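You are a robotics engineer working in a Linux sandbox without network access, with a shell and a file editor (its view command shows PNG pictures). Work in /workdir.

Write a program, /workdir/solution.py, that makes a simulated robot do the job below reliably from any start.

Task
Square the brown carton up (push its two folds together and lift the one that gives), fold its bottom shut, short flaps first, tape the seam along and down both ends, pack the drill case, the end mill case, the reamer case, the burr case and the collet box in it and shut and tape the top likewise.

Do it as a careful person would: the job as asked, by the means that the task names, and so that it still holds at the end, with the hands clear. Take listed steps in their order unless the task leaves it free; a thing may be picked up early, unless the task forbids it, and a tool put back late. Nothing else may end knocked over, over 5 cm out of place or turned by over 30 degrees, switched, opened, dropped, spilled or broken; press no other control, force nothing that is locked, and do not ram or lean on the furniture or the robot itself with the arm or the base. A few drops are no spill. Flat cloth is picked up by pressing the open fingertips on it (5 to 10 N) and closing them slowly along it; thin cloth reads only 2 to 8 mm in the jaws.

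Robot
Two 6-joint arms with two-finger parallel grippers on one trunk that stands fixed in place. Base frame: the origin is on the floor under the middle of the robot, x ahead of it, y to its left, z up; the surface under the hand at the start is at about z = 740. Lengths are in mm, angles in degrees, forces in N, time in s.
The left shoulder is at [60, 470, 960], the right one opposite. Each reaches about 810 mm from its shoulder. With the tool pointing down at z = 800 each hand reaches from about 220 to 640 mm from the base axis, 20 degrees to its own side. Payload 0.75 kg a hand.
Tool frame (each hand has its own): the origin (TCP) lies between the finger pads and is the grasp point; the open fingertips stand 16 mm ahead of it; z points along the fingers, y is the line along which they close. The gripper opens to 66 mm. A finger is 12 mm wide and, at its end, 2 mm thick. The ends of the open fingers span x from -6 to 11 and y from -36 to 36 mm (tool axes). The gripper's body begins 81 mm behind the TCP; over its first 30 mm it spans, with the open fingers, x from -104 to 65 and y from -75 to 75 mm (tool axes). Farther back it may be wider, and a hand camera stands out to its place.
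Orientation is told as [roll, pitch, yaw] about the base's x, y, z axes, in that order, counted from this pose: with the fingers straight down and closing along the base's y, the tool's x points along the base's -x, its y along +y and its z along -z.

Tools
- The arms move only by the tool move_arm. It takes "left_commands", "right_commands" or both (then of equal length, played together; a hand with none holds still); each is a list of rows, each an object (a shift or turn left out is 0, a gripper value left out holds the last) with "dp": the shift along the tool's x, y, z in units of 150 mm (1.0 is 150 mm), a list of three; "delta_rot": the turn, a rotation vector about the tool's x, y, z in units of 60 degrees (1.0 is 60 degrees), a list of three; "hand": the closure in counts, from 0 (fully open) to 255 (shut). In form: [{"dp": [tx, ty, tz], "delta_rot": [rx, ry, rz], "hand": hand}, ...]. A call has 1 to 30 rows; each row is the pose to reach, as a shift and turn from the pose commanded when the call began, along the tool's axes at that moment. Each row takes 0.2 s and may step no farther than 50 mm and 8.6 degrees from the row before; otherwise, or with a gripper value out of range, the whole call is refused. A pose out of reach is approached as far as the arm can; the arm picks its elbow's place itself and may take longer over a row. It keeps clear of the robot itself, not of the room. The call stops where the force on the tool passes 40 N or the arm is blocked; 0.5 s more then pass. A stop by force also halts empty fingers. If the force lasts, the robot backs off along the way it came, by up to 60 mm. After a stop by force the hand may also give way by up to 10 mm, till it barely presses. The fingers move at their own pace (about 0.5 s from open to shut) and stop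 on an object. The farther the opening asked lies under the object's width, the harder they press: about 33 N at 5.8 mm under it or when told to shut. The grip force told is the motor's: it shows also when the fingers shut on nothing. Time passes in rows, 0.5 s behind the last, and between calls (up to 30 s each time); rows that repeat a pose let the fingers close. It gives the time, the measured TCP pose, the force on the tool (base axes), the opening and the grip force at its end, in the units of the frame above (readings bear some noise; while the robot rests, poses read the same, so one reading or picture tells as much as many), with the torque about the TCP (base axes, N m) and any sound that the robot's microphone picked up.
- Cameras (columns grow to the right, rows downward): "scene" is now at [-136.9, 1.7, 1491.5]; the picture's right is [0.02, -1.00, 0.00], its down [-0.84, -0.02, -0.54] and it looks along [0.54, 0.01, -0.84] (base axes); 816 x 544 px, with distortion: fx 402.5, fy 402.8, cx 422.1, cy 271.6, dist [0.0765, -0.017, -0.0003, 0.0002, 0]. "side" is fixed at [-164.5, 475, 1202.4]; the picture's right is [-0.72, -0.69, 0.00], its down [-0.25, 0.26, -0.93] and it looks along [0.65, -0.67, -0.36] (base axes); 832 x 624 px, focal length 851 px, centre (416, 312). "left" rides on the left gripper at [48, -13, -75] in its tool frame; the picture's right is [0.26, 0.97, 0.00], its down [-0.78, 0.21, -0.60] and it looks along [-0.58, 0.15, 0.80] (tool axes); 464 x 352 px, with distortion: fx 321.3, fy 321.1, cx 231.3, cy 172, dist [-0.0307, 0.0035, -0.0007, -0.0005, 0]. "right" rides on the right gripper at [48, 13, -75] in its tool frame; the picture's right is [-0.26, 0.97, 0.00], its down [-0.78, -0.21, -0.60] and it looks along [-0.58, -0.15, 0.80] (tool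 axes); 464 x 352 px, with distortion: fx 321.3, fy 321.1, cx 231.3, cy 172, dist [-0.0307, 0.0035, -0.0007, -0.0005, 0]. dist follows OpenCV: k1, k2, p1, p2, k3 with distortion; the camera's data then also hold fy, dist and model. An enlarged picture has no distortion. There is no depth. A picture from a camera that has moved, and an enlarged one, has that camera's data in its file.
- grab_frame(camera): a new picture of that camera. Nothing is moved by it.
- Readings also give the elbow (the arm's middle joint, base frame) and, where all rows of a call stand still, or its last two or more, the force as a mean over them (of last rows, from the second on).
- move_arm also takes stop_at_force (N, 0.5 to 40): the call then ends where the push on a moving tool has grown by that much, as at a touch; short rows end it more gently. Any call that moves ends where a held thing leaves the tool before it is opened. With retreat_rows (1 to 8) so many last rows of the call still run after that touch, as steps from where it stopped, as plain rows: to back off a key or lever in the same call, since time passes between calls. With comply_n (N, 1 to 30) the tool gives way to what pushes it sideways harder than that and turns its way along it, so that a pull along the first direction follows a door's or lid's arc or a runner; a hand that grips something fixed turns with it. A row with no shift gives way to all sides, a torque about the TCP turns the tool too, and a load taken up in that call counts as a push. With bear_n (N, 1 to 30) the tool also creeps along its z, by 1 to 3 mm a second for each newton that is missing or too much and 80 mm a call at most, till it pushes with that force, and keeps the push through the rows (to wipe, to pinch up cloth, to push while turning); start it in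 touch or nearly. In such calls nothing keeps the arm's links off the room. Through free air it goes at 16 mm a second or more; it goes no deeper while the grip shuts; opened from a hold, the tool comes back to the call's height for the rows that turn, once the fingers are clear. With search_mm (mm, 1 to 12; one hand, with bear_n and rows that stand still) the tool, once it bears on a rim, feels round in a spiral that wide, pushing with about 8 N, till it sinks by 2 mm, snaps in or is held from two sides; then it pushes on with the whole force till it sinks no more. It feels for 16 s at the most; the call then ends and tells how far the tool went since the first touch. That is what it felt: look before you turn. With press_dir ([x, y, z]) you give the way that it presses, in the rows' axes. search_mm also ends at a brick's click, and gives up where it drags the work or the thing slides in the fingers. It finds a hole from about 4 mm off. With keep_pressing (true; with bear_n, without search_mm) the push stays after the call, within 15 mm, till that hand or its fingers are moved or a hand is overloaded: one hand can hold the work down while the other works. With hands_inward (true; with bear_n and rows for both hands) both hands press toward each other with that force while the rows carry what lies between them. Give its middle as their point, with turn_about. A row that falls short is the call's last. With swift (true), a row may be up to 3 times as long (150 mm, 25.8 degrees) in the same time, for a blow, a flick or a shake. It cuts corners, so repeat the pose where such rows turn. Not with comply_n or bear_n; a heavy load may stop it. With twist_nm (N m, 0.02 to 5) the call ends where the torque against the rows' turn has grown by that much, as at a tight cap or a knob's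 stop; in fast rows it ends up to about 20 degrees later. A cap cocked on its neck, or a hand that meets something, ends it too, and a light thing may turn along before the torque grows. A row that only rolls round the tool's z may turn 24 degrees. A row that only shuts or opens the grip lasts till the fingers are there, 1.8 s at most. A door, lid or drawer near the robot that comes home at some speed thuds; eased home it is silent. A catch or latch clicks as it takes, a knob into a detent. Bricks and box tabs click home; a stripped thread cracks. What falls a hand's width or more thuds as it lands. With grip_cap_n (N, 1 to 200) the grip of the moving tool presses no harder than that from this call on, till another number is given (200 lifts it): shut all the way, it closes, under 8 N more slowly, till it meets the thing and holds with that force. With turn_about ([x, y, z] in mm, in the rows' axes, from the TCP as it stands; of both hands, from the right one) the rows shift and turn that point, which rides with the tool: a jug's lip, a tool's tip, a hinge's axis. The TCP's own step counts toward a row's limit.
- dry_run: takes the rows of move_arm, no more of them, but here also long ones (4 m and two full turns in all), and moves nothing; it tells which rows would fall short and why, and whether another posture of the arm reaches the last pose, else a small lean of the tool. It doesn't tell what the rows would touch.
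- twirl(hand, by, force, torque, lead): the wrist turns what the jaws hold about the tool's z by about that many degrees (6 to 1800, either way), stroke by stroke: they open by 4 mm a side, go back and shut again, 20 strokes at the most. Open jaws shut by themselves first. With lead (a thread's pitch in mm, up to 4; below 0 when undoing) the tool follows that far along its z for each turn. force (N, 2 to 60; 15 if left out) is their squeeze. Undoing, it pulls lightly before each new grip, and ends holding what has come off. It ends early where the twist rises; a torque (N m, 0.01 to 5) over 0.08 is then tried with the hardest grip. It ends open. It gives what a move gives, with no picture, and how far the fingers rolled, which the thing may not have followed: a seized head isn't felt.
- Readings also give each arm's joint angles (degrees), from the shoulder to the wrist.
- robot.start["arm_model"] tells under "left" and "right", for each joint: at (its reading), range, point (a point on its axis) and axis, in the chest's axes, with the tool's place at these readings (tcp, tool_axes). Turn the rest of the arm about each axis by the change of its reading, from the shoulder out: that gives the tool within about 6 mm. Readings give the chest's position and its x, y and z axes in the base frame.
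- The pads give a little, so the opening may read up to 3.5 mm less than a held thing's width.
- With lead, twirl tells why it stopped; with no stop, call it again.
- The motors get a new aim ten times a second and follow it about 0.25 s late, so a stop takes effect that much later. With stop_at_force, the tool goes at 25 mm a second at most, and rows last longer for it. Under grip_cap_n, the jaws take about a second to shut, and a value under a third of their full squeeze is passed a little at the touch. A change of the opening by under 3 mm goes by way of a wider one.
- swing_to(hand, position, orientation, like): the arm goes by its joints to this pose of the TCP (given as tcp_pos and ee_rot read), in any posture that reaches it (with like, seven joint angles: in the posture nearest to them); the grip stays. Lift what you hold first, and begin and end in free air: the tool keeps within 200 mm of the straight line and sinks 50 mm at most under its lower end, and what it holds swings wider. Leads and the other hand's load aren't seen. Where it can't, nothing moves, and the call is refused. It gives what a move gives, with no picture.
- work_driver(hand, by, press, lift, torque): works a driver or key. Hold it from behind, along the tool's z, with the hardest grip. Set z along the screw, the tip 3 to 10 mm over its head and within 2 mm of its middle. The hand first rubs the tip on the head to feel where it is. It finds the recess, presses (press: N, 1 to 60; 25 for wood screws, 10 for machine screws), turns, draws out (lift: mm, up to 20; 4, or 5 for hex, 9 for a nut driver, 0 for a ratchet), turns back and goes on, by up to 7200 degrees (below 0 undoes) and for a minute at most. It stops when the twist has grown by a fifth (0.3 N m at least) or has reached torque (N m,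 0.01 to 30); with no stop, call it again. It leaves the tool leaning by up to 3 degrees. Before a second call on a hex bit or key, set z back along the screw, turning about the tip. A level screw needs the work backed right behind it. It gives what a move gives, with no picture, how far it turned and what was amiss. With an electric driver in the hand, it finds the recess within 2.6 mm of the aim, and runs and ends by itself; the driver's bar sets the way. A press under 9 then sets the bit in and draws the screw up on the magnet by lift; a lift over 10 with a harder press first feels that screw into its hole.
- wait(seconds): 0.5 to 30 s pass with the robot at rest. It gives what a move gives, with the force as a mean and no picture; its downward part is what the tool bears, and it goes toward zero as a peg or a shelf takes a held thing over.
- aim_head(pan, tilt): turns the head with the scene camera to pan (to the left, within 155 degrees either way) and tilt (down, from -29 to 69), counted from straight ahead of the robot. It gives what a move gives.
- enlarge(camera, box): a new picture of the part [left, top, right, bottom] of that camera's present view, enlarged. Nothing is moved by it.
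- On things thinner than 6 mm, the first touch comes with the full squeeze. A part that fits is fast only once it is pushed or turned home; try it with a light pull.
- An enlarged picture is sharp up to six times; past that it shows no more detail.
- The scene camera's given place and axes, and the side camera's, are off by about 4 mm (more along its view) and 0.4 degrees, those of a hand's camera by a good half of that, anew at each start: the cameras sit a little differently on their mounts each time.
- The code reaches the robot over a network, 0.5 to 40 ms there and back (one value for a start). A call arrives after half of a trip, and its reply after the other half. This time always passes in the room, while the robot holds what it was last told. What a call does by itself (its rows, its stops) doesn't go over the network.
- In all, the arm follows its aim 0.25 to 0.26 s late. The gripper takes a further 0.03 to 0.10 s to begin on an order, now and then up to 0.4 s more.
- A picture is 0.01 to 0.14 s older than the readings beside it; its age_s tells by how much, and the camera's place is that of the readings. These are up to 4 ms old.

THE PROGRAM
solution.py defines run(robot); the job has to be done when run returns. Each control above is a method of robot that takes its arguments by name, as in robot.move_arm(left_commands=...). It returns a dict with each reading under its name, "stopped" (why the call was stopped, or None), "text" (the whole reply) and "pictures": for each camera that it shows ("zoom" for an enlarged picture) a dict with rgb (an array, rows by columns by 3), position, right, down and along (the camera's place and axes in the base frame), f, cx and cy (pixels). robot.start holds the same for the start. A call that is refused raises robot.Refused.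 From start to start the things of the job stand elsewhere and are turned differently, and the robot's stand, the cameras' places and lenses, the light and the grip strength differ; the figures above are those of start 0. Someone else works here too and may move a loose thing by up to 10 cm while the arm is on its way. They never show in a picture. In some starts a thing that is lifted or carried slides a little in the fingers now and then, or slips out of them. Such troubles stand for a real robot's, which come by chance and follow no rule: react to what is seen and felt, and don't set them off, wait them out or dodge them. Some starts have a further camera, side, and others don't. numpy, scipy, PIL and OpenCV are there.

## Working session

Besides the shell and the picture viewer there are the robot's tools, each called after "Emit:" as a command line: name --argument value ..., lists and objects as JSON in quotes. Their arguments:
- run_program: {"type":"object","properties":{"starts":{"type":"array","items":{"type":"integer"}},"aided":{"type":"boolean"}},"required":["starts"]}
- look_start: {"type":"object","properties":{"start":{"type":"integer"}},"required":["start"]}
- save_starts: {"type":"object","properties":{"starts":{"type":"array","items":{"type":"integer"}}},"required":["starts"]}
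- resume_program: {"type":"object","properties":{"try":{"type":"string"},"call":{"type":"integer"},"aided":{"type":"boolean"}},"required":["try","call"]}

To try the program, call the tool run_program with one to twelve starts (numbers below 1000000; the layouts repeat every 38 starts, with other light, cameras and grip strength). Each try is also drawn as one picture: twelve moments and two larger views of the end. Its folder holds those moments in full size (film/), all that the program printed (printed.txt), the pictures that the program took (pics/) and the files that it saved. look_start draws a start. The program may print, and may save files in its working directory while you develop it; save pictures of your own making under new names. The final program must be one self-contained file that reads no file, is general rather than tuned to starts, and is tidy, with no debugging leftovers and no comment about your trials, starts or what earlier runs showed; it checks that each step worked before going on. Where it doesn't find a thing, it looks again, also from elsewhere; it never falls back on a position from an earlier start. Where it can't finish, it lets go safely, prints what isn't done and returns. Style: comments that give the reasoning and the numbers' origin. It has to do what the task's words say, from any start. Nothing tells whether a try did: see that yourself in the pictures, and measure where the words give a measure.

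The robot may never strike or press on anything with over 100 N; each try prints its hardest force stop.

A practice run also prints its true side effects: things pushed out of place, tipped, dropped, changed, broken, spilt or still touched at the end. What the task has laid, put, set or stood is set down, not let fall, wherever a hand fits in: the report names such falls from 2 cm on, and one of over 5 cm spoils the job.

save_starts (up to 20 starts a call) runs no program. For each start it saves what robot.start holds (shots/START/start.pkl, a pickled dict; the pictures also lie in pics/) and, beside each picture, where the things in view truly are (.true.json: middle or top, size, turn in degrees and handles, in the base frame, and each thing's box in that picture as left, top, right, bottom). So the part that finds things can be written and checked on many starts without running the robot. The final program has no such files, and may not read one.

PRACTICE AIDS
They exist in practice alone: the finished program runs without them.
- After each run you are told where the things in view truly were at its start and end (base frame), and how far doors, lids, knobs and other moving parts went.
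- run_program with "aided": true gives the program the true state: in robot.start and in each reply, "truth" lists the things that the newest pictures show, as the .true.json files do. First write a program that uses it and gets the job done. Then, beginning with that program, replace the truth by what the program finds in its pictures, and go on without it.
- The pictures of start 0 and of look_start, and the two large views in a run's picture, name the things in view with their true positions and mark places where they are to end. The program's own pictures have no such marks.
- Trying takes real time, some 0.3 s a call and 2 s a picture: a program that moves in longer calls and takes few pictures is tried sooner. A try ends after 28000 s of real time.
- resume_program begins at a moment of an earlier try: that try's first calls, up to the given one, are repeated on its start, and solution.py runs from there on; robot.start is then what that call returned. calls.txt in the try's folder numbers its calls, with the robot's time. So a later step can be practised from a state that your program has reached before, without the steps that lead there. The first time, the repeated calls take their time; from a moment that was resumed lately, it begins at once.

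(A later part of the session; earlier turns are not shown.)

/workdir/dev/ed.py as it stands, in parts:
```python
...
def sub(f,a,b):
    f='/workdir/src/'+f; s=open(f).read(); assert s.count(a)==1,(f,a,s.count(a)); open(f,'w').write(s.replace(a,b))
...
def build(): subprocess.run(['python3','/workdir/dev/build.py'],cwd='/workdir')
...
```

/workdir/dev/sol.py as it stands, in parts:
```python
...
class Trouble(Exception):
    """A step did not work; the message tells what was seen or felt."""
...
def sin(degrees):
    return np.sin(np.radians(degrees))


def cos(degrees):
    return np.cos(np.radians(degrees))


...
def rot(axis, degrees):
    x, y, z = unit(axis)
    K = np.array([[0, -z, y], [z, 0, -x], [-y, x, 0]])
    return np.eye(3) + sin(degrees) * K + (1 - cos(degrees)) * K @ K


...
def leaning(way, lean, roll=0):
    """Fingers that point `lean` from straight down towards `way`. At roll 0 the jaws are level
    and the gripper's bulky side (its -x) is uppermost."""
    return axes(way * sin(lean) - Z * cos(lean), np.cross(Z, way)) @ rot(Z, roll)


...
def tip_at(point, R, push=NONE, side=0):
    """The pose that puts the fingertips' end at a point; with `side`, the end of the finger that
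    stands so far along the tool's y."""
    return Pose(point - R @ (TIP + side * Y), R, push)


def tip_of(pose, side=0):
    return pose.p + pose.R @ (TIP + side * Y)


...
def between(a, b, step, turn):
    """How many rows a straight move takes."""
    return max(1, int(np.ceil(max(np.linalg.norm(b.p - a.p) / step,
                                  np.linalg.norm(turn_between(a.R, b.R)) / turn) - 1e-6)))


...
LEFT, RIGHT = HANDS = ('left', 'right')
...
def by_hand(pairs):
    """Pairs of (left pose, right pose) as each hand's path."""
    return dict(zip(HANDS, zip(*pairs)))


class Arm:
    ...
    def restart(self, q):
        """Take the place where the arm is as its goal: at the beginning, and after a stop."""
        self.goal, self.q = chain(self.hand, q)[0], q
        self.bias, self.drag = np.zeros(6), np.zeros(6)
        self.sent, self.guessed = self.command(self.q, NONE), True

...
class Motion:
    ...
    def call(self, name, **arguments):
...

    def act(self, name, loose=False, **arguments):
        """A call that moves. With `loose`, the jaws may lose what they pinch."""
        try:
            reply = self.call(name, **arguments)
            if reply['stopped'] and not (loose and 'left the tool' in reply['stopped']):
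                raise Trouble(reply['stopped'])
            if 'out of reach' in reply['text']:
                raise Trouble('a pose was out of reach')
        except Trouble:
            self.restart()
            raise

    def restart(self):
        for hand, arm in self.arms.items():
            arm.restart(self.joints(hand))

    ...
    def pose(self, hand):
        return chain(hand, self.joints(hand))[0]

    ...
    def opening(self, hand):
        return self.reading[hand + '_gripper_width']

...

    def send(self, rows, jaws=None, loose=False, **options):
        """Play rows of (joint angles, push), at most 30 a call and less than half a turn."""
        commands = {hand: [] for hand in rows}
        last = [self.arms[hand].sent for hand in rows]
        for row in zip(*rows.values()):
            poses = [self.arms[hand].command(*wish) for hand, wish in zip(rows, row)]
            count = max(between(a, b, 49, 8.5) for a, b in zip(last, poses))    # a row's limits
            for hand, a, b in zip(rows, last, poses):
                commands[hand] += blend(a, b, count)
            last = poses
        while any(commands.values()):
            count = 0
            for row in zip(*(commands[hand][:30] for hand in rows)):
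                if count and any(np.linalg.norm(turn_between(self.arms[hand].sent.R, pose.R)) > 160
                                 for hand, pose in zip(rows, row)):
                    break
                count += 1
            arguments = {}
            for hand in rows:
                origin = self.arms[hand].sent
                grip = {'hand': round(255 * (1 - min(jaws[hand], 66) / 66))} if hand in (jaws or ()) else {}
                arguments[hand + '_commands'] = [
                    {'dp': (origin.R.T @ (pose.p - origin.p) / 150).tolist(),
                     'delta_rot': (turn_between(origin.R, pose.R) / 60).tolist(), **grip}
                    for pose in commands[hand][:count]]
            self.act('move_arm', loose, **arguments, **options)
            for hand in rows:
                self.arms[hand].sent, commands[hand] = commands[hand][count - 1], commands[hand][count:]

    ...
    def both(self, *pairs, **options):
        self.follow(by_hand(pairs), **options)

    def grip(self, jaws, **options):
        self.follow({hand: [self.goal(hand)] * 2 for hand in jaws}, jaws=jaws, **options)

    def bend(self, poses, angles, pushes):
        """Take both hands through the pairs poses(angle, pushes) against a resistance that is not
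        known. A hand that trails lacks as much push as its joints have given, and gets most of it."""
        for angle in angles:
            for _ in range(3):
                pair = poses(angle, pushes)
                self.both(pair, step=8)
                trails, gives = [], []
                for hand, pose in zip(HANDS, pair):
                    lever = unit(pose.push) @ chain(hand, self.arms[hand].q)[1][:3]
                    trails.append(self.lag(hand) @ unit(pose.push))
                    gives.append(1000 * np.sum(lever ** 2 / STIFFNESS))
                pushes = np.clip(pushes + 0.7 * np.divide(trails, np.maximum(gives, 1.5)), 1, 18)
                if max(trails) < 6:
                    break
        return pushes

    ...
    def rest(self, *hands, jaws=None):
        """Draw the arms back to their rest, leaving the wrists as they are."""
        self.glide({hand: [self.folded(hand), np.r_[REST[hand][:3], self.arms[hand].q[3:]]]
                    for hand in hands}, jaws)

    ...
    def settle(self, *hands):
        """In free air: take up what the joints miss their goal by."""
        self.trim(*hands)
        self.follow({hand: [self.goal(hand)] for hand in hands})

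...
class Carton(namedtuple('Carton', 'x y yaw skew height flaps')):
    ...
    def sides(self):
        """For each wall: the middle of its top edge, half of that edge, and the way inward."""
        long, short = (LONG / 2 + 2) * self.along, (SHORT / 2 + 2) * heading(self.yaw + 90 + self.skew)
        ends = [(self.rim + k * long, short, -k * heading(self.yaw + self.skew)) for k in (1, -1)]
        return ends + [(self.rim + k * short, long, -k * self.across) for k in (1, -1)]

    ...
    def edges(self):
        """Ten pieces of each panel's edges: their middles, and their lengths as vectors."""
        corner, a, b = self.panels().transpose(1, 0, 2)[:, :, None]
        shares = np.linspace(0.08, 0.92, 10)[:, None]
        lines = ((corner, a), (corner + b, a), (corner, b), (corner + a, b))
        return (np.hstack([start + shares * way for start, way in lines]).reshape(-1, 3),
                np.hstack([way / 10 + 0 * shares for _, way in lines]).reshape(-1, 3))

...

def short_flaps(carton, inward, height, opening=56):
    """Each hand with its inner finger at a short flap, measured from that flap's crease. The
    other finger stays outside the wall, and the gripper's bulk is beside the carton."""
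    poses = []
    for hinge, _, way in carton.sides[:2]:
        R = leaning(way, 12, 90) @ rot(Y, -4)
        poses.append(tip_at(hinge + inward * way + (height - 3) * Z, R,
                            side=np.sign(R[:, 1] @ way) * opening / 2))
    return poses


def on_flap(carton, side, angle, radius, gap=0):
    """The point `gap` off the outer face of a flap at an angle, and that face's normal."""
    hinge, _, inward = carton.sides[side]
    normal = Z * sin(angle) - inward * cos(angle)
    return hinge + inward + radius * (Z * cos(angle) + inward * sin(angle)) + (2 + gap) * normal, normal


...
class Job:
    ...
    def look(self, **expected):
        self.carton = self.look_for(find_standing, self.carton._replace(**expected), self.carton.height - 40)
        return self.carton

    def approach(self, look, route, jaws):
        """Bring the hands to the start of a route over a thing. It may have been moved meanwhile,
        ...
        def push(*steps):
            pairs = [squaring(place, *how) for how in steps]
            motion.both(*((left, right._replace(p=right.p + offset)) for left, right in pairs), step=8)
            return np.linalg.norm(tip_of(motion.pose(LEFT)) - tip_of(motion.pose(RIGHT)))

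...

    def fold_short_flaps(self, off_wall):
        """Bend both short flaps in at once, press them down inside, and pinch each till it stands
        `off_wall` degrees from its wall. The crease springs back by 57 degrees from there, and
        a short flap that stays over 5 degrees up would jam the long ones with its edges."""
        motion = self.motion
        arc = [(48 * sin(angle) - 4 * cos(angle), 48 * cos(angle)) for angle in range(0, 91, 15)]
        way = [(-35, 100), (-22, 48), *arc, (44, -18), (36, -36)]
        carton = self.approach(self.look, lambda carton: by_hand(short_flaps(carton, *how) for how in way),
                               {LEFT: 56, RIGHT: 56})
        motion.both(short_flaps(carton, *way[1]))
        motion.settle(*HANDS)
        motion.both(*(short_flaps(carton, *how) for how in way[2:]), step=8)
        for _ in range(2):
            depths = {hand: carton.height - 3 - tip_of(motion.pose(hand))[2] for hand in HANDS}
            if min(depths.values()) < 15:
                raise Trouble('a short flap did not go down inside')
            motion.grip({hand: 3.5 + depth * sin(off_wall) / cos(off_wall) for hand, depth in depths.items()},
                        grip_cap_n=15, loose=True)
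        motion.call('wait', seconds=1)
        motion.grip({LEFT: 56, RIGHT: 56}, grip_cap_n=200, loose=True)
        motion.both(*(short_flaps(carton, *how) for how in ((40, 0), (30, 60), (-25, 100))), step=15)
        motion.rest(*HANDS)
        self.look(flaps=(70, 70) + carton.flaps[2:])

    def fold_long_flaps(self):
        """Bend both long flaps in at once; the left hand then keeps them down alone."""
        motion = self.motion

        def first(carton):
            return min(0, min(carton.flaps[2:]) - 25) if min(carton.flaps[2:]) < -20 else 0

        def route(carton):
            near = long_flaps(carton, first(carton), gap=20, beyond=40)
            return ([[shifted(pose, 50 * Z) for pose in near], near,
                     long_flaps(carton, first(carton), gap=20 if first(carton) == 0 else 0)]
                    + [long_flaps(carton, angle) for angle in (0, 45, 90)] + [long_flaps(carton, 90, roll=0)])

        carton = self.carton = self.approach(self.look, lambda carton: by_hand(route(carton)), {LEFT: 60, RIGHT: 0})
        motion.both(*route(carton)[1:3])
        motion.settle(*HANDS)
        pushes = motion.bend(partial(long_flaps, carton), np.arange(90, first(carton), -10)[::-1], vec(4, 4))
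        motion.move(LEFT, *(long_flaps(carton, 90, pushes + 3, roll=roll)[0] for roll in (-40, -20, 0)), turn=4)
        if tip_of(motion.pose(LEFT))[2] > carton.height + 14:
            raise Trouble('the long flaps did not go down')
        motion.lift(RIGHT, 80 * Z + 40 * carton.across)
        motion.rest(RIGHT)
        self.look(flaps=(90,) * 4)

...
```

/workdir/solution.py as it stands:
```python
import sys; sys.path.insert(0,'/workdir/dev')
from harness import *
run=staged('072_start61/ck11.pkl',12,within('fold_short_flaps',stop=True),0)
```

```bash
cd /workdir; sed -n 331,600p src/g_job.py; cat dev/l.sh dev/ed.py dev/q.py
```

```text
        motion.lift(RIGHT, 80 * Z + 40 * carton.across)
        motion.rest(RIGHT)
        self.look(flaps=(90,) * 4)

    # The tape gun

    def fetch_gun(self):
        motion = self.motion
        self.gun = self.approach(lambda: self.look_at_gun(self.gun), lambda place: {
            RIGHT: [shifted(on_gun(place), height * Z) for height in (110, 0)]}, {RIGHT: 50})
        pose = on_gun(self.gun)
        motion.move(RIGHT, shifted(pose, 40 * Z))
        motion.settle(RIGHT)
        motion.move(RIGHT, pose, step=10)
        motion.grip({RIGHT: 0}, grip_cap_n=200)
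        if not 17 < motion.opening(RIGHT) < 28:
            raise Trouble(f'the gun\'s handle is not squarely in the jaws ({motion.opening(RIGHT)} mm)')
        self.grip = gun_grip(50)
        motion.arms[RIGHT].load = GUN_WEIGHT, self.grip.R.T @ vec(80, 10, 0)
        motion.move(RIGHT, shifted(pose, 40 * Z), step=8)
        motion.move(RIGHT, shifted(pose, 110 * Z))

    def roller(self):
        """Where the gun's roller is: along the seam, and over the rim."""
        pose = self.motion.pose(RIGHT)
        point = pose.p + pose.R @ self.grip.R.T @ (ROLLER - self.grip.p) - self.carton.rim
        return point @ self.carton.along, point[2]

    def roll(self, *way, step=6):
        self.motion.move(RIGHT, *(gunning(self.carton, self.grip, *how) for how in way), step=step, turn=3)

    def look_at_grip(self):
        motion = self.motion
        pose = motion.pose(RIGHT)
        grip = find_grip(self.eyes.view(pose.p - 40 * Z, 500), pose, self.grip)
        if grip is None or not 17 < motion.opening(RIGHT) < 28:
            raise Trouble('the gun is not squarely in the hand')
        self.grip = grip

    def steady_carton(self):
        """The left fingertips press on the far long flap, beside the gun's way."""
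        motion, carton = self.motion, self.carton
        press = tip_at(carton.rim + 10 * carton.along - 55 * carton.across + 2 * Z,
                       leaning(-heading(carton.yaw - 55), 40, -90))
        motion.lift(LEFT, 30 * Z + 10 * carton.along)
        motion.move(LEFT, shifted(press, 35 * Z), jaw=0)
        motion.move(LEFT, press, press._replace(push=-12 * Z), step=10)

    def lay_strip(self, halfway):
        """Press the tape on 58 mm down the right end, and roll up, along the seam and down the
        left end. The roller's radius is 14 mm. The tape sticks only where the roller bears on
        it, so the push turns slowly round each edge. Tape rips as it runs off the roll, and snaps
        at a gap, but also where it meets the other strip halfway down an end. Tells whether the
        strip stayed whole."""
        motion = self.motion
        self.roll(BEFORE_END, step=20)
        self.look_at_grip()
        self.roll((-145, -55, 282), step=20)
        motion.settle(RIGHT)
        motion.heard = ''
        self.roll((-135, -58, 282), (-116, -58, 282), (-116, -58, 282, (7, 0)), (-116, -30, 282, (7, 2)))
        whole, motion.heard = motion.heard.endswith('rip'), ''
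        self.roll((-116, 2, 282, (6, 3)), (-115, 14, 282, (5, 2)), (-109, 18, 281, (4, 0)),
                  (-101, 16, 280, (3, -4)), (-88, 14, 279, (3, -7)), step=3)
        self.roll((-20, 14, 276, (3, -8)))
        along, level = self.roller()
        if along < -45:
            raise Trouble('the roller did not get over the first edge')
        halfway()
        self.roll(*((along, level, tilt, (3, -8)) for along, tilt in ((20, 262), (45, 235), (65, 208))))
        # The far edge is felt: the roller drops over it.
        level = self.roller()[1]
        for along in range(69, 140, 4):
            self.roll((along, level, 208, (3, -8)))
            if self.roller()[1] < level - 7:
                break
        else:
            raise Trouble('the roller did not drop over the far edge')
        self.roll(*((along, level - down, 208, (push, -6)) for down, push in ((8, 1), (14, -1), (20, -3))), step=3)
        whole = whole and 'snap' not in motion.heard
        self.roll((along, level - 58, 208, (-3.5, -6)), step=3)
        # Tilted and drawn away, the gun cuts the tape.
        along, height = self.roller()
        self.roll((along + 10, height, 222), (along + 45, height + 5, 250))
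        self.roll((150, 60, 255), step=20)
        return whole

    def tape(self):
        """Once the tape holds the flaps, the left hand leaves the seam. A strip that has a gap
        gets another on top."""
        motion = self.motion
        motion.travel({RIGHT: postures(RIGHT, gunning(self.carton, self.grip, *BEFORE_END))[0][0]})
        for halfway in (self.steady_carton, lambda: None, lambda: None):
            whole = self.lay_strip(halfway)
            self.roll((0, 70, 275), (-130, 40, 280), step=20)
            if whole:
                motion.lift(LEFT, 40 * Z)
                motion.rest(LEFT)
                return
        raise Trouble('the tape did not run in one piece')

    def return_gun(self):
        motion, pose = self.motion, on_gun(self.gun)
        motion.travel({RIGHT: postures(RIGHT, shifted(pose, 110 * Z))[0][0]})
        motion.move(RIGHT, shifted(pose, 40 * Z))
        motion.settle(RIGHT)
        motion.move(RIGHT, shifted(pose, 12 * Z), step=5)
        motion.arms[RIGHT].load = 0.0, NONE
        motion.move(RIGHT, pose, step=3)
        motion.grip({RIGHT: 50})
        self.grip = None
        motion.lift(RIGHT, 30 * Z - 50 * pose.R[:, 2])
        motion.rest(RIGHT)
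        self.look_at_gun(self.gun)

    def seal(self, off_wall):
        if moved(FOLDING, self.look(), 25) or abs(self.carton.skew) > 8:
            self.set_straight()
        if max(self.carton.flaps[2:]) < 25:         # else the long flaps cover the short ones
            self.fold_short_flaps(off_wall)
        self.fold_long_flaps()
        self.fetch_gun()
        self.tape()
        self.return_gun()
        carton = self.look()
        if min(carton.flaps[2:]) < 80 or not shows_tape(self.eyes.view(carton.rim, 400), carton):
            raise Trouble('the seam is not taped shut from end to end')

    def turn_over(self):
        """Turn the carton onto its taped bottom, at the place for packing."""
        motion, high = self.motion, vec(*(FOLDING.rim + PACKING.rim)[:2] / 2, TABLE + 175)

        def route(carton):
            middle, yaw = carton.rim - DEPTH / 2 * Z, carton.yaw
            way = [turning_over(middle + 120 * Z, yaw, 180, gap=60), turning_over(middle, yaw, 180, gap=25),
                   turning_over(middle, yaw, 180), turning_over(middle, yaw, 180, 10),
                   turning_over(vec(*middle[:2], high[2]), yaw, 180, 10)]
            way += [turning_over(high, np.interp(roll, [120, 180], [PACKING.yaw, yaw]), roll, 10)
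                    for roll in range(160, -1, -20)]
            return way + [turning_over(PACKING.rim - 8 * Z, PACKING.yaw, 0, 10)]

        way = route(self.approach(self.look, lambda carton: by_hand(route(carton)), {LEFT: 60, RIGHT: 0}))
        motion.both(way[1])
        motion.settle(*HANDS)
        motion.both(*way[2:4], step=8)
        motion.both(*way[4:], step=12, turn=4)
        self.leave(PACKING.rim - DEPTH / 2 * Z, PACKING.yaw)
        self.carton = PACKING
        self.look(flaps=(0,) * 4)

    def leave(self, middle, yaw):
        self.motion.both(turning_over(middle, yaw, 0, 10), step=6)
        self.motion.both(*(turning_over(middle + 4 * Z, yaw, 0, gap=gap) for gap in (3, 25)), step=8)
        self.motion.both(turning_over(middle + 180 * Z, yaw, 0, gap=45))
        self.motion.rest(*HANDS)

    def spread_long_flaps(self):
        """Bend the long flaps outward, so that a hand fits in. Each hand pushes the harder the
        more it trails, which keeps the two in balance and the carton in its place."""
        motion = self.motion

        def route(carton):
            return ([spreading(carton, 0, gap=10, beyond=beyond) for beyond in (53, 0)]
                    + [spreading(carton, angle) for angle in range(0, 121, 15)])

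        carton = self.approach(self.look, lambda carton: by_hand(route(carton)), {LEFT: 0, RIGHT: 64})
        motion.both(route(carton)[1])
        motion.bend(partial(spreading, carton), range(10, 116, 15), vec(4, 4))
        motion.call('wait', seconds=3)
        motion.both(*(spreading(carton, angle, gap=5) for angle in (100, 80, 60)),
                    spreading(carton, 30, gap=10, beyond=73), step=12)
        motion.rest(*HANDS)
        if max(self.look(flaps=PACKING.flaps).flaps[2:]) > -35:
            raise Trouble('the long flaps have not stayed spread')

    def set_straight(self):
        """Slide the carton between the hands to the place for folding. The two left fingertips
        also bring the short wall square to the line of the push. They hold it 35 mm under the
        rim, which keeps the left gripper over the robot's deck."""
        motion, goal = self.motion, FOLDING._replace(height=self.carton.height)

        def route(carton):
            middle, yaw = carton.rim - 35 * Z, carton.yaw
            way = [turning_over(middle + 160 * Z, yaw, 0, gap=50), turning_over(middle, yaw, 0, gap=25),
                   turning_over(middle, yaw, 0), turning_over(middle, yaw, 0, 10)]
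            return way + [turning_over(middle + k * (goal.rim - carton.rim), yaw + k * (goal.yaw - yaw), 0, 10)
                          for k in (0.25, 0.5, 0.75, 1)]

        way = route(self.approach(self.look, lambda carton: by_hand(route(carton)), {LEFT: 60, RIGHT: 0}))
        motion.both(way[1])
        motion.settle(*HANDS)
        motion.both(*way[2:], step=8, turn=3)
        self.leave(goal.rim - 35 * Z, goal.yaw)
        if moved(goal, self.look(x=goal.x, y=goal.y, yaw=goal.yaw, skew=0), 25) or abs(self.carton.skew) > 10:
            raise Trouble('the carton does not stand square in its place')

    # The whole

    def withdraw(self):
        """After a trouble: lay what is held back where it came from, and take the hands away."""
        motion = self.motion
        if motion.opening(RIGHT) < 10:
            self.grip, motion.arms[RIGHT].load = None, (0.0, NONE)
        if self.held and motion.opening(self.held[1]) < 10:
            self.held = None
        for hand in (RIGHT, LEFT):
            loaded = hand == RIGHT and self.grip or self.held and hand == self.held[1]
            if not loaded and 4 < motion.opening(hand) < 50:
                motion.grip({hand: motion.opening(hand) + 15}, grip_cap_n=200, loose=True)
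            motion.back_out(hand)
        if self.grip:
            self.return_gun()
        if self.held:
            _, hand, path = self.held
            motion.travel({hand: postures(hand, path[-1])[0][0]})
            self.set_down(path[::-1], 16)

    def attempt(self, words, step, *arguments):
        """Try a step up to four times; tells whether it worked."""
        for _ in range(4):
            try:
                step(*arguments)
                return True
            except Trouble as trouble:
                print(f'Trying to {words}: {trouble}.')
            for _ in range(3):
                try:
                    self.withdraw()
                    break
                except Trouble as trouble:
                    print(f'Withdrawing: {trouble}.')
            else:
                break
        return False

    def steps(self):
        # In the packed carton the cases stop a short flap at 23 degrees from its wall.
        return [('look over the table', self.survey), ('make room', self.clear_table),
                ('square the carton up', self.square_up),
                ('stand it bottom up', self.stand_up), ('fold and tape its bottom', self.seal, 19),
                ('turn it over', self.turn_over), ('spread its flaps', self.spread_long_flaps),
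                *((f'pack the {name}', self.pack, name) for name in CASES),
                ('fold and tape its top', self.seal, 29)]


def run(robot):
    job = Job(robot)
    steps = job.steps()
    while steps and job.attempt(*steps[0]):
        del steps[0]
    print('Not done: ' + '; '.join(step[0] for step in steps) + '.' if steps else 'The carton is packed and sealed.')
#!/bin/bash
# l.sh RUN: short logs
for d in /workdir/runs/$1*; do echo "#### $(basename $d)"; cut -c1-${2:-190} $d/log.txt | awk '/^== .*(TROUBLE|FAILED)/{k=2;print;next} /^==/{k=0;printf "%s\n",$0;next} /^    /{if(k>0||ALL){print;k--};next} {print}' ALL=$3; done
import subprocess
def sub(f,a,b):
    f='/workdir/src/'+f; s=open(f).read(); assert s.count(a)==1,(f,a,s.count(a)); open(f,'w').write(s.replace(a,b))
def between(f,a,b,new):
    """replace from marker a up to (not including) marker b"""
    f='/workdir/src/'+f; s=open(f).read(); assert s.count(a)==1,(f,a,s.count(a)); i=s.index(a); j=s.index(b,i+1) if b else len(s); open(f,'w').write(s[:i]+new+s[j:])
def build(): subprocess.run(['python3','/workdir/dev/build.py'],cwd='/workdir')
def dev(line): open('/workdir/solution.py','w').write("import sys; sys.path.insert(0,'/workdir/dev')\nfrom harness import *\n"+line+'\n')
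"""q.py RUN n n n ... [-c cols]: chosen zoom pictures"""
from tv import *
a=sys.argv[2:]; cols=3
if '-c' in a: cols=int(a[a.index('-c')+1]); a=a[:a.index('-c')]
P={n:p for n,p,*_ in runpics(sys.argv[1])}; ims=[]; w=min(640,1440//cols)
for n in map(int,a):
    n=min(P,key=lambda k:abs(k-n)); im=cv2.resize(P[n]['rgb'],(w,w*2//3),interpolation=cv2.INTER_AREA); cv2.putText(im,str(n),(4,18),0,.6,(255,0,255),2); ims.append(im)
sheet(ims,cols)
```

```bash
cd /workdir/dev; cat ev.py; time python3 ev.py rest 2>&1 | tail -50 | cut -c1-200; ls ../runs | tail -12
```

```text
from tv import *
from multiprocessing import Pool
D=pickle.load(open('/tmp/ds.pkl','rb'))
def one(i):
    run,n,rest,c,pic,v,e=D[i]; rng=np.random.default_rng(i)
    fl=tuple(90 if a>88 else 70 if a>50 else -65 if a<-45 else 0 for a in c.flaps)
    g=Carton(c.x+rng.normal()*8,c.y+rng.normal()*8,c.yaw+rng.normal()*3,0,c.height,fl); t=time.time(); f=find_standing(v,e,g)
    return f,time.time()-t
if __name__=='__main__':
    I=[i for i in range(len(D)) if len(sys.argv)<2 or eval(sys.argv[1],dict(zip('run n rest c'.split(),D[i])))]
    R=Pool(2).map(one,I); pickle.dump(dict(zip(I,R)),open('/tmp/ev.pkl','wb'))
    for i,(f,t) in zip(I,R):
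        run,n,rest,c=D[i][:4]
        print(i,run[:3]+run[9:],n,'R' if rest else 'h',int(c.height),int(c.yaw),np.int32(c.flaps),'err',f and np.subtract(f[:4],c[:4]),f and np.int32(np.subtract(f.flaps,c.flaps)),'%.1f'%t)
6 0670 176 R 912 141 [0 0 0 0] err [0.2 1.9 0.9 0. ] [ 0  0 -1  0] 2.7
9 0670 193 R 912 123 [ 66   3 -15  -1] err [-3.3  2.   1.6 -1.4] [11 -1 -1 -1] 3.6
12 0670 207 R 912 125 [ 66   4 -16  -1] err [-3.3  1.9  1.5 -1.2] [10  0  0 -1] 3.1
15 06720 145 R 912 140 [0 0 0 0] err [ 5.7 -6.2  0.5 -0.3] [ 4 -1 -2  0] 2.9
17 06720 166 R 912 140 [ 0 99 -1 -1] err [ 1.2 -4.2  0.3 -1.2] [ 5 -9  0  0] 2.5
20 06720 239 R 912 148 [92 91 90 90] err [ 2.9 -5.  -0.7 -1.8] [-2  3  0  0] 1.9
23 06720 315 R 912 148 [92 91 90 90] err [ 1.9 -4.5 -0.6 -1.7] [-2  3  0  0] 2.0
24 06720 323 R 912 148 [92 91 90 90] err [ 1.9 -4.7 -0.9 -2. ] [-2  3  0  0] 2.0
26 06720 392 R 912 148 [92 91 90 90] err [ 2.  -4.7 -0.8 -2. ] [-2  3  0  0] 1.9
28 06720 411 R 838 92 [0 0 2 0] err [ 4.  -5.3 -1.3  1.2] [0 0 0 1] 2.4
30 06720 432 R 838 91 [  0   0 -69 -68] err [ 2.8 -3.9 -0.3 -1.1] [0 0 2 0] 3.2
32 06720 455 R 838 91 [  0   0 -69 -68] err [ 3.  -5.1 -0.1  0.3] [2 0 2 0] 2.5
34 06720 470 R 838 91 [  0   0 -69 -68] err [ 3.2 -6.5 -0.1  0.4] [-1  3  2  0] 3.0
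36 06720 491 R 838 91 [  0   0 -69 -68] err [ 3.8 -5.5 -0.5  0.7] [ 1  2  1 -1] 2.8
38 06720 511 R 838 91 [  0   0 -69 -68] err [ 2.5 -3.5 -0.4 -0.3] [1 0 2 0] 2.9
41 06720 551 R 838 91 [ -1   0 -69 -68] err [ 2.  -5.8  0.1 -0. ] [0 1 9 1] 2.5
44 06720 590 R 838 91 [  1   0 -69 -68] err [ 3.8 -5.4 -0.3  1. ] [0 2 1 1] 2.7
47 0700 175 R 912 142 [0 0 0 0] err [1.  1.6 0.8 0. ] [ 0  0 -1  0] 2.8
49 0700 191 R 912 140 [0 0 0 0] err [-0.1  0.8  1.7  0.1] [0 0 0 0] 2.8
51 0700 205 R 912 138 [  0 100  -1  -1] err [-4.1  2.3  0.9 -1.1] [  8 -10   0  -1] 2.5
57 0710 191 R 912 140 [0 0 0 0] err [ 0.8  1.2  1.  -0.4] [ 3  0 -1  0] 2.6
59 0710 205 R 912 139 [ 0 98 -1 -1] err [-3.5  2.5  0.9 -1.4] [ 7 -8  0 -1] 2.4
63 0710 318 R 912 146 [91 92 90 90] err [-0.4  1.6  0.6 -0.3] [-1  2  0  0] 1.8
64 07239 150 R 912 139 [0 0 0 0] err [ 2.3 -3.8  0.6  0.6] [1 0 0 1] 2.5
66 07239 166 R 912 139 [0 0 0 0] err [ 0.5 -4.3  0.6  0.2] [1 0 0 0] 2.6
68 07239 180 R 912 139 [  0 102  -1  -1] err [-2.2 -2.8  0.1 -1. ] [  7 -12   0  -1] 2.2
71 07239 253 R 912 146 [92 91 90 90] err [ 0.2 -2.3 -0.8 -1.6] [-2 -1  0  0] 2.1
73 07239 272 R 838 92 [0 0 0 0] err [ 2.4 -2.6 -1.2  1.2] [0 0 1 0] 2.6
75 07239 293 R 838 91 [  0   0 -72 -69] err [ 1.2 -2.4 -0.4 -0.1] [1 0 0 0] 3.0
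77 07239 310 R 838 91 [  0   0 -72 -69] err [ 1.  -2.6 -0.5  0.2] [1 1 0 0] 2.9
78 07240 194 R 912 137 [0 0 0 0] err [4.7 0.2 1.4 0.5] [ 0 -1  0 -1] 2.5
80 07240 212 R 912 138 [104 105   0  -1] err [3.  2.7 0.2 0.2] [-14 -15  -1   0] 2.2
83 07240 289 R 912 143 [94 94 90 90] err [ 2.9  0.4  0.7 -0.4] [-4 -4  0  0] 2.0
87 07240 354 R 912 142 [94 93 90 90] err [2.6 1.4 0.6 1.4] [-4 -3  0  0] 2.4
90 07240 425 R 912 142 [94 93 90 90] err [ 3.7  0.6  0.9 -0.4] [-4 -3  0  0] 2.1
91 07261 177 R 912 141 [0 0 0 0] err [-0.2 -1.9  0.3  0.3] [ 0 -1 -1  0] 3.1
93 07261 193 R 912 138 [0 0 0 0] err [ 0.1 -2.7  0.7  0.3] [1 0 0 0] 2.6
95 07261 207 R 912 138 [  0 102  -1  -1] err [-4.4 -1.5  0.3 -1. ] [ 14 -12   1  -2] 2.3
98 07261 281 R 912 147 [92 92 90 90] err [-0.1 -2.9  0.5  1. ] [-2  2  0  0] 1.9
100 07261 300 R 838 91 [0 0 1 0] err [-1.4 -1.8 -1.5  2.3] [-1  0  0  0] 2.7
102 07261 321 R 838 89 [  0   0 -74 -68] err [-2.2 -2.  -0.1 -0.1] [-1  0 -2  0] 4.3
104 07261 344 R 838 89 [  0   0 -74 -68] err [-2.5 -2.4 -0.1  0.2] [-1  0  1  1] 4.2
106 07261 390 R 838 89 [  0   0 -74 -68] err [-1.4 -1.  -0.1 -0.1] [ 0  0 -2  0] 4.1
108 07261 405 R 838 89 [  1   0 -74 -68] err [-1.3 -1.2  0.1 -0.3] [ 0  0  0 -1] 4.0
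110 07261 432 R 838 89 [  1   0 -74 -68] err [-1.4 -3.4 -0.   0.2] [0 0 0 0] 4.0
112 07261 455 R 838 89 [  1   0 -74 -68] err [-1.7 -1.9 -0.2 -0.1] [-1  0 -2  0] 4.2
114 07261 470 R 838 137 [  1   0 -74 -68] err [-1.2 -2.5 -1.3  3.1] [ 2 -1 -2  3] 2.6
117 07261 484 R 838 137 [115   5 -74 -68] err [-2.   0.1 -1.4  1.5] [-25  -2   0   0] 2.5
119 07261 500 R 838 136 [ 66  11 -74 -68] err [-1.6 -1.8 -1.5  1.2] [12  0 -3  0] 2.8
122 07261 530 R 838 138 [ 85  11 -18 -16] err [-2.4 -1.1  1.2 -1.1] [-9 -1 26  0] 3.4
066_start20
067_start0
067_start20
068_start0
069_start20
070_start0
071_start0
072_start39
072_start40
072_start45
072_start61
073_start61
real	1m21.310s
user	2m15.043s
sys	0m2.285s
```

```bash
cd /workdir/dev; ./l.sh 072_start61 230 | sed -E 's/np\.(float|int)64//g; s/ heard .*//' | tail -40; ./l.sh 073 230 | sed -E 's/np\.(float|int)64//g; s/ heard .*//' | tail -30
```

```text
== [301] 5 turn it over t=685 cpu=90
== [322] 6 spread its flaps t=725 cpu=98
  [333] picked drill case left ((180), (18), (0), (26)) [517.7 200.6  90.4] true [517.0, 200.0, 751.0] w 44.6
== [343] 7 pack the drill case t=765 cpu=104
  [358] picked end mill case left ((180), (18), (0), (26)) [588.2 184.7  90.6] true [591.0, 187.0, 752.0] w 39.4
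== [368] 8 pack the end mill case t=811 cpu=112
  [379] picked reamer case right ((0), (12), (0), (24)) [ 390.8 -757.9   90.2] true [395.0, -752.0, 753.0] w 25.4
== [389] 9 pack the reamer case t=848 cpu=118
  [398] NOTE  stopped in row 1 (left hand): the force on the tool passed its limit at 47 N (the readings are from 
  at pack:1618 > f:101 > pick:1557 > settle:485 > follow:375
Trying to pack the burr case: stopped in row 1 (left hand): the force on the tool passed its limit at 47 N (the readings are from after the stop); the commanded pose is now the measured one.
== [399] TROUBLE t=865 cpu=122
    [426.0, -2.0, 790.0] -90.0 90 bbf=90.1 btf=-74.6 bw=92.5 fbf=90.1 ftf=-68.4 lbf=89.8 ltf=9.3 lw=87.5 rbf=89.8
    true [348.8  -4.6 790.1] yaw -90.4 up [0. 0. 1.] th 87.5 | seen [334.6  -5.8  89.6   2.3 838.    0.    0.  -65.  -50. ]
  [421] picked burr case left ((0), (6), (0), (22)) [385.5 152.7 149.2] true [388.0, 155.0, 750.0] w 35.1
== [432] 10 pack the burr case t=922 cpu=129
  [443] picked collet box left ((0), (18), (0), (0)) [437.8 232.7  88.3] true [441.0, 239.0, 764.0] w 44.7
== [453] 11 pack the collet box t=956 cpu=136
  [478] NOTE  stopped in row 21 (right hand): the force on the tool passed its limit at 40 N (the readings are fro
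  at seal:1884 > f:101 > fold_short_flaps:1732 > both:381 > follow:375
Trying to fold and tape its top: stopped in row 21 (right hand): the force on the tool passed its limit at 40 N (the readings are from after the stop); the commanded pose is now the measured one.
== [479] TROUBLE t=1020 cpu=148
    [437.0, -31.0, 790.0] -44.0 90 bbf=90 bw=92.5 fbf=90 lbf=89.7 ltf=115.5 lw=87.5 rbf=89.7 rtf=14.5 rw=87.5
    true [386.3 -88.5 790. ] yaw -43.9 up [0. 0. 1.] th 87.5 | seen [ 389.4 -101.7  136.4    1.3  838.     0.     0.   -70.   -70. ]
  [501] fold_short_flaps [406.0, 2.0, 790.0] -45.0 90 btf=-74.5 ftf=-68.2 rtf=11.2
  [523] NOTE  stopped in row 3 (left hand): the arm was blocked; the commanded pose is now the measured one
  at seal:1885 > f:101 > fold_long_flaps:1761 > bend:392 > both:381
Trying to fold and tape its top: stopped in row 3 (left hand): the arm was blocked; the commanded pose is now the measured one.
== [524] TROUBLE t=1103 cpu=163
    [406.0, 12.0, 790.0] -41.0 90 bbf=90 btf=2.2 bw=92.5 ftf=1.8 ltf=85.3 lw=87.5 rbf=89.7 rtf=11.1 rw=87.5
    true [357.5 -47.5 789.9] yaw -41.5 up [-0.  0.  1.] th 87.5 | seen [351.8 -58.3 134.9   1.6 838.   70.   15.  -75.  -65. ]
  [537] NOTE left hand out of reach, approached as far as the arm can: row 6 (row 6: the arm would meet the robot's body; short by 25 None
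  at seal:1882 > set_straight:1954 > both:381 > follow:375 > send:351
Trying to fold and tape its top: a pose was out of reach.
== [538] TROUBLE t=1135 cpu=171
    [406.0, 12.0, 790.0] -41.0 90 bbf=90 bw=92.5 ftf=-16.2 lbf=89.7 ltf=85.3 lw=87.5 rbf=89.7 rtf=11.1 rw=87.5
    true [357.5 -47.5 790. ] yaw -41.5 up [-0. -0.  1.] th 87.5 | seen [358.6 -49.6 138.9   1.6 838.   70.   15.  -20.  -15. ]
== [539] FAILED t=1135 cpu=171
    [406.0, 12.0, 790.0] -41.0 90 bbf=90 bw=92.5 ftf=-16.2 lbf=89.7 ltf=85.3 lw=87.5 rbf=89.7 rtf=11.1 rw=87.5
    true [357.5 -47.5 790. ] yaw -41.5 up [-0. -0.  1.] th 87.5 | seen [358.6 -49.6 138.9   1.6 838.   70.   15.  -20.  -15. ]
#### 073_start61
  at seal:1882 > set_straight:1953 > approach:1504 > begin:478
Trying to fold and tape its top: the left hand cannot work at [297. -28. 815.].
== [456] TROUBLE t=0 cpu=6
    [549.0, -48.0, 864.0] -35.0 90 
== [457] FAILED t=0 cpu=6
    [549.0, -48.0, 864.0] -35.0 90 
```

```bash
cd /workdir/runs; grep -h "left the tool" */log.txt */printed.txt 2>/dev/null | cut -c1-260 | sort | uniq -c | sort -rn | head -8; grep -l "left the tool" */log.txt; ls 072_start61 | head -30; grep -n "" 072_start61/calls.txt | sed -n '466,482p' | cut -c1-200; df -h /workdir | tail -1; du -sh /workdir/runs
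```

```text
      1 Trying to make room: stopped in row 21 (left hand): the held thing left the tool; the commanded pose is now the measured one.
      1   [67] NOTE heard: thud stopped in row 21 (left hand): the held thing left the tool; the commanded pose is now the measured 
      1   [201] NOTE  stopped in row 1 (left hand): the held thing left the tool; the commanded pose is now the measured o
      1   [199] NOTE  stopped in row 2 (right hand): the held thing left the tool; the commanded pose is now the measured 
      1   [199] NOTE  stopped in row 2 (left hand): the held thing left the tool; the commanded pose is now the measured o
      1   [174] NOTE  stopped in row 1 (left hand): the held thing left the tool; the commanded pose is now the measured o
      1   [160] NOTE  stopped in row 1 (left hand): the held thing left the tool; the commanded pose is now the measured o
      1   [118] NOTE  stopped in row 2 (right hand): the held thing left the tool; the commanded pose is now the measured 
047_start34/log.txt
067_start20/log.txt
070_start0/log.txt
071_start0/log.txt
072_start39/log.txt
072_start61/log.txt
calls.txt
ck0.pkl
ck1.pkl
ck10.pkl
ck11.pkl
ck2.pkl
ck3.pkl
ck4.pkl
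ck5.pkl
ck6.pkl
ck7.pkl
ck8.pkl
ck9.pkl
film
film.png
log.txt
pics
pics.pkl
printed.txt
solution.py
466:466 987.3 s move_arm
467:467 989.9 s move_arm
468:468 991.6 s move_arm
469:469 996.3 s move_arm
470:470 996.4 s enlarge
471:471 998.1 s enlarge
472:472 1003.0 s move_arm
473:473 1004.9 s swing_to
474:474 1011.7 s move_arm
475:475 1011.8 s enlarge
476:476 1014.5 s move_arm
477:477 1015.2 s move_arm
478:478 1020.2 s move_arm
479:479 1020.3 s enlarge
480:480 1023.4 s move_arm
481:481 1026.3 s move_arm
482:482 1029.3 s move_arm
/dev/vda        252G  5.0G   77G   7% /
2.3G	/workdir/runs
```

```bash
cd /workdir/dev; cat > /tmp/e1.py <<'EOF'
from ed import *
between('b_arms.py','    def act(self','    def restart(self):\n        for hand, arm','''    def act(self, name, **arguments):
        """A call that moves."""
        try:
            reply = self.call(name, **arguments)
            if reply['stopped'] or 'out of reach' in reply['text']:
                raise Trouble(reply['stopped'] or 'a pose was out of reach')
        except Trouble:
            self.restart()
            raise

''')
sub('b_arms.py','def send(self, rows, jaws=None, loose=False, **options):','def send(self, rows, jaws=None, **options):')
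sub('b_arms.py',"self.act('move_arm', loose, **arguments, **options)","self.act('move_arm', **arguments, **options)")
sub('b_arms.py','''    def bend(self, poses''','''    def pinch(self, jaws, force):
        """Set the jaws on card, which springs in them; the robot may take that for a loss and stop."""
        for _ in range(3):
            try:
                return self.grip(jaws, grip_cap_n=force)
            except Trouble as trouble:
                if 'left the tool' not in str(trouble):
                    raise

    def bend(self, poses''')
between('e_paths.py','def short_flaps(','def on_flap(','''def short_flap(carton, hand, inward, height, push=(0, 0)):
    """A hand, open by 56 mm, with its inner finger at a place measured from its short flap's
    crease, pushing inward and down. The other finger stays outside the wall."""
    hinge, _, way = carton.sides[HANDS.index(hand)]
    R = leaning(way, 12, 90) @ rot(Y, -4)
    return tip_at(hinge + inward * way + (height - 3) * Z, R, push[0] * way - push[1] * Z,
                  side=np.sign(R[:, 1] @ way) * 28)


def short_flaps(carton):
    """Pairs of poses that fold the right hand's short flap and then the left one's, with the 4 N
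    that a crease takes. Pushed at once, only the weaker would give, and the carton would slide.
    So the other hand backs the wall meanwhile: the left from outside with its inner finger, and
    the right, whose flap is down by then, with its outer one."""
    left, right = (partial(short_flap, carton, hand) for hand in HANDS)
    arc = [(50 * sin(angle) - 4 * cos(angle), 50 * cos(angle), (4 * cos(angle), 4 * sin(angle)))
           for angle in range(0, 106, 15)]
    pairs = [(left(-35, 100), right(-35, 100)), (left(-24, -8), right(-22, 50)), (left(-6, -8), right(-4, 50))]
    pairs += [(left(-6, -8, (max(how[2][0], 0), 0)), right(*how)) for how in arc]
    pairs += [(left(*how), right(52, -15, (0, 3))) for how in ((-20, -5), (-22, 50), (-4, 50))]
    pairs += [(left(*how), right(52, -15, (max(how[2][0], 0), 3))) for how in arc]
    return pairs + [(left(*how), right(*how)) for how in ((46, -20, (0, 2)), (36, -36))]


''')
between('g_job.py','    def fold_short_flaps','    def fold_long_flaps','''    def fold_short_flaps(self, off_wall):
        """Bend the short flaps in, press them down inside, and pinch each till it stands `off_wall`
        degrees from its wall. The crease springs back by 57 degrees from there, and a short flap
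        that stays over 5 degrees up would jam the long ones with its edges."""
        motion = self.motion
        carton = self.approach(self.look, lambda carton: by_hand(short_flaps(carton)), {LEFT: 56, RIGHT: 56})
        way = short_flaps(carton)
        motion.both(way[1], step=15)
        motion.settle(*HANDS)
        motion.both(*way[2:], step=8)
        for _ in range(2):
            depths = {hand: carton.height - 3 - tip_of(motion.pose(hand))[2] for hand in HANDS}
            if min(depths.values()) < 15:
                raise Trouble('a short flap did not go down inside')
            motion.pinch({hand: 3.5 + depth * sin(off_wall) / cos(off_wall) for hand, depth in depths.items()}, 15)
        motion.call('wait', seconds=1)
        motion.pinch({LEFT: 56, RIGHT: 56}, 200)
        motion.both(*([short_flap(carton, hand, *how) for hand in HANDS] for how in ((40, 0), (30, 60), (-25, 100))),
                    step=15)
        motion.rest(*HANDS)
        if min(self.look(flaps=(90, 90) + carton.flaps[2:]).flaps[:2]) < 70:
            raise Trouble('a short flap has not stayed down')

''')
sub('g_job.py',"motion.grip({hand: motion.opening(hand) + 15}, grip_cap_n=200, loose=True)","motion.pinch({hand: motion.opening(hand) + 15}, 200)")
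build()
EOF
python3 /tmp/e1.py; grep -n "loose" sol.py; cat tg3.py | head -40; cat tt.py; cat fake.py | head -30
```

```text
289:    def act(self, name, loose=False, **arguments):
290:        """A call that moves. With `loose`, the jaws may lose what they pinch."""
293:            if reply['stopped'] and not (loose and 'left the tool' in reply['stopped']):
326:    def send(self, rows, jaws=None, loose=False, **options):
351:            self.act('move_arm', loose, **arguments, **options)
1786:                        grip_cap_n=15, loose=True)
1788:        motion.grip({LEFT: 56, RIGHT: 56}, grip_cap_n=200, loose=True)
2021:                motion.grip({hand: motion.opening(hand) + 15}, grip_cap_n=200, loose=True)
import sys; sys.path.insert(0,'/workdir/dev')
from sol import *
np.set_printoptions(precision=0,suppress=True,linewidth=200)
W=((-160,10,280),(-145,-55,282),(-116,-58,282),(-116,14,282),(-20,14,276),(20,14,262),(45,14,235),(65,14,208),(118,14,208),(118,-44,208),(160,-40,250),(150,60,255),(0,70,275),(-130,35,278),(-160,10,280))
grip=gun_grip(50)
def reach(hand,p):
    m=max(margin(hand,p,q) for q in postures(hand,p[0])[0])
    return min(postures(hand,x)[1] for x in p) if m>0 else min(m,0)
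def paths(c):
    o={}
    o['gun']={RIGHT:[gunning(c,grip,*a) for a in W]}
    arc = [(48 * sin(angle) - 4 * cos(angle), 48 * cos(angle)) for angle in range(0, 91, 30)]
    o['short']=by_hand(short_flaps(c,*h) for h in [(-40, 110), (-22, 48), *arc, (44, -18), (36, -36),(30,60)])
    f=0 if c.height>900 else -85
    near=long_flaps(c,f,gap=20,beyond=40)
    o['long']=by_hand([[shifted(p,50*Z) for p in near],near]+[long_flaps(c,a) for a in (f,0,45,90)]+[long_flaps(c,90,roll=0)])
    m=c.rim-48*Z
    o['straight']=by_hand([turning_over(m+160*Z,c.yaw,0,gap=50),turning_over(m,c.yaw,0,gap=25),turning_over(m,c.yaw,0),turning_over(m+180*Z,c.yaw,0,gap=45)])
    press=tip_at(c.rim+10*c.along-55*c.across+2*Z,leaning(-heading(c.yaw-55),40,-90))
    o['steady']={LEFT:[long_flaps(c,90,roll=0)[0],shifted(press,35*Z),press]}
    if c.height>900: o['turn']=by_hand([turning_over(m+120*Z,c.yaw,180,gap=60),turning_over(m,c.yaw,180,gap=25),turning_over(m,c.yaw,180)])
    return o
if __name__=='__main__':
  for x,y,yaw in ((385,-85,140),(370,-95,140),(360,-100,140),(360,-100,143),(350,-90,144),(370,-110,140),(350,-110,141)):
    r={}
    for h in (ON_FLAPS,UPRIGHT):
      for d in ((0,0,0),(12,12,6),(12,12,-6),(-12,-12,6),(-12,-12,-6),(12,-12,6),(-12,12,-6)):
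        for k,v in paths(FOLDING._replace(x=x+d[0],y=y+d[1],yaw=yaw+d[2],height=h)).items():
            for hand,p in v.items(): r.setdefault(k+hand[0].upper(),[]).append(reach(hand,list(p)))
    print(x,y,yaw,' '.join(f'{k}:{min(v[0],v[7] if len(v)>7 else 999):.0f}/{min(v):.0f}' for k,v in r.items()))
from tv import *
from harness import boxpose
for run,n in (('072_start40',290),('072_start40',426),('072_start39',254),('072_start61',282),('071_start0',319),('067_start20',240),('067_start20',316),('067_start20',393)):
    job=pickle.load(open(f'/workdir/runs/{run}/ck3.pkl','rb'))[2]; R={r[0]:r for r in runpics(run)}
    V=lambda k:View(R[k][1],job.eyes.white).remounted(job.eyes.mounting)
    v=V(n-1); c=find_standing(v,job.eyes.card(v),FOLDING._replace(yaw=145,flaps=(90,)*4)); v=V(n)
    def m(a,point,way,w=11):
        return np.divide(*v.total(a,np.array([point+w*i*c.across+3*j*way for i in(-1,1) for j in(-1,1)])))
    P=[(c.rim+104*c.along-d*Z,Z) for d in (12,22,32,42,52,62)]; T=[(c.rim+a*c.along+2*Z,c.along) for a in range(-90,91,10)]
    print(run,n,'top %.2f'%min(m(v.strength,*p)/m(v.strength,p[0]+50*c.across,p[1]) for p in T),shows_tape(v,c))
    for name,a in (('str',v.strength),('hue',v.hue),('lev',v.level)):
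        print('  ',name,' | '.join('%.2f %.2f %.2f'%tuple(m(a,p+k*c.across,w) for k in(-48,0,48)) if name!='hue' else '%.0f %.0f %.0f'%tuple(m(a,p+k*c.across,w) for k in(-48,0,48)) for p,w in P))
"""kinematic stand-in for the robot: checks reach of a dev script offline"""
import sys,pickle; sys.path.insert(0,'/workdir/dev')
import job
from lib import *
def check(frm,*fns):
    b=Bot.__new__(Bot); b.load(frm)
    def call(name,**k):
        b.n+=1
        for h in H:
            p,R=b.nom[h]; b.last=dict(b.last); b.last[h+'_tcp_pos']=p; b.last[h+'_ee_rot']=R2rpy(R); b.last[h+'_joint angles']=np.insert(b.qd[h],2,0)
        return {'stopped':None,'pictures':{'zoom':None,'left':None,'right':None,'scene':None},'text':''}
    b.call=call; b.angles=lambda:None
    for f in fns:
        if isinstance(f,tuple): job.boxpose=lambda b,f=f:f
        else: print('==',f.__name__); f(b)
    return b
def up(z=863,th=79,sg=-1): return (job.HOME+(z-740)*Z,np.column_stack([-az(job.PSI),sg*Z,np.cross(-az(job.PSI),sg*Z)]),th)Traceback (most recent call last):
  File "/tmp/e1.py", line 1, in <module>
    from ed import *
ModuleNotFoundError: No module named 'ed'
```

```bash
cd /workdir/dev; python3 - < /tmp/e1.py; grep -c loose sol.py; sed -i "s/('071_start0',319),//" tt.py; python3 tt.py | cut -c1-200
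```

```text
0
072_start40 290 top 2.60 False
   str 0.41 0.43 0.39 | 0.42 0.42 0.40 | 0.42 0.41 0.40 | 0.42 0.41 0.40 | 0.41 0.40 0.40 | 0.40 0.44 0.40
   hue 58 48 58 | 58 49 58 | 58 48 57 | 58 47 57 | 57 47 57 | 58 56 57
   lev 0.42 0.49 0.39 | 0.41 0.50 0.40 | 0.42 0.50 0.40 | 0.42 0.51 0.40 | 0.43 0.51 0.40 | 0.42 0.45 0.41
072_start40 426 top 2.61 False
   str 0.41 0.40 0.40 | 0.42 0.40 0.40 | 0.42 0.39 0.40 | 0.42 0.38 0.40 | 0.42 0.38 0.40 | 0.41 0.42 0.41
   hue 58 47 59 | 58 47 57 | 58 47 57 | 58 47 57 | 58 46 57 | 59 58 58
   lev 0.42 0.50 0.39 | 0.41 0.51 0.39 | 0.42 0.51 0.40 | 0.42 0.52 0.40 | 0.43 0.52 0.40 | 0.43 0.42 0.41
072_start39 254 top 2.60 True
   str 0.34 0.53 0.34 | 0.35 0.52 0.34 | 0.35 0.50 0.34 | 0.35 0.50 0.34 | 0.35 0.49 0.34 | 0.35 0.35 0.36
   hue 54 52 54 | 54 52 53 | 54 50 53 | 55 50 53 | 53 50 53 | 54 55 57
   lev 0.53 0.60 0.52 | 0.53 0.61 0.52 | 0.53 0.61 0.51 | 0.53 0.61 0.51 | 0.53 0.61 0.51 | 0.53 0.53 0.50
072_start61 282 top 2.57 True
   str 0.35 0.70 0.32 | 0.36 0.64 0.34 | 0.36 0.61 0.34 | 0.35 0.59 0.34 | 0.35 0.57 0.34 | 0.35 0.57 0.34
   hue 54 58 53 | 54 56 55 | 54 55 54 | 54 54 53 | 54 53 53 | 55 54 54
   lev 0.62 0.66 0.64 | 0.60 0.66 0.60 | 0.59 0.67 0.60 | 0.59 0.67 0.59 | 0.59 0.67 0.59 | 0.59 0.65 0.59
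067_start20 240 top 0.97 False
   str 0.36 0.35 0.34 | 0.38 0.36 0.36 | 0.38 0.37 0.36 | 0.37 0.37 0.36 | 0.38 0.37 0.36 | 0.37 0.37 0.00
   hue 54 55 54 | 55 56 55 | 55 56 54 | 54 56 53 | 55 56 54 | 54 55 0
   lev 0.50 0.48 0.50 | 0.50 0.49 0.49 | 0.50 0.49 0.50 | 0.50 0.50 0.49 | 0.51 0.50 0.50 | 0.52 0.51 0.00
067_start20 316 top 2.59 False
   str 0.37 0.36 0.36 | 0.38 0.37 0.36 | 0.37 0.37 0.35 | 0.38 0.37 0.36 | 0.37 0.37 0.36 | 0.36 0.37 0.00
   hue 55 55 56 | 55 56 54 | 55 56 54 | 55 56 53 | 55 55 54 | 55 56 0
   lev 0.51 0.49 0.50 | 0.50 0.48 0.50 | 0.51 0.49 0.50 | 0.51 0.50 0.50 | 0.52 0.51 0.50 | 0.52 0.51 0.00
067_start20 393 top 2.58 True
   str 0.37 0.47 0.35 | 0.38 0.46 0.36 | 0.38 0.44 0.36 | 0.37 0.44 0.36 | 0.37 0.44 0.37 | 0.37 0.38 0.00
   hue 55 49 56 | 55 49 54 | 55 48 53 | 55 48 53 | 54 49 52 | 56 56 0
   lev 0.51 0.58 0.50 | 0.50 0.59 0.50 | 0.51 0.59 0.50 | 0.51 0.60 0.50 | 0.52 0.60 0.50 | 0.52 0.51 0.00
```

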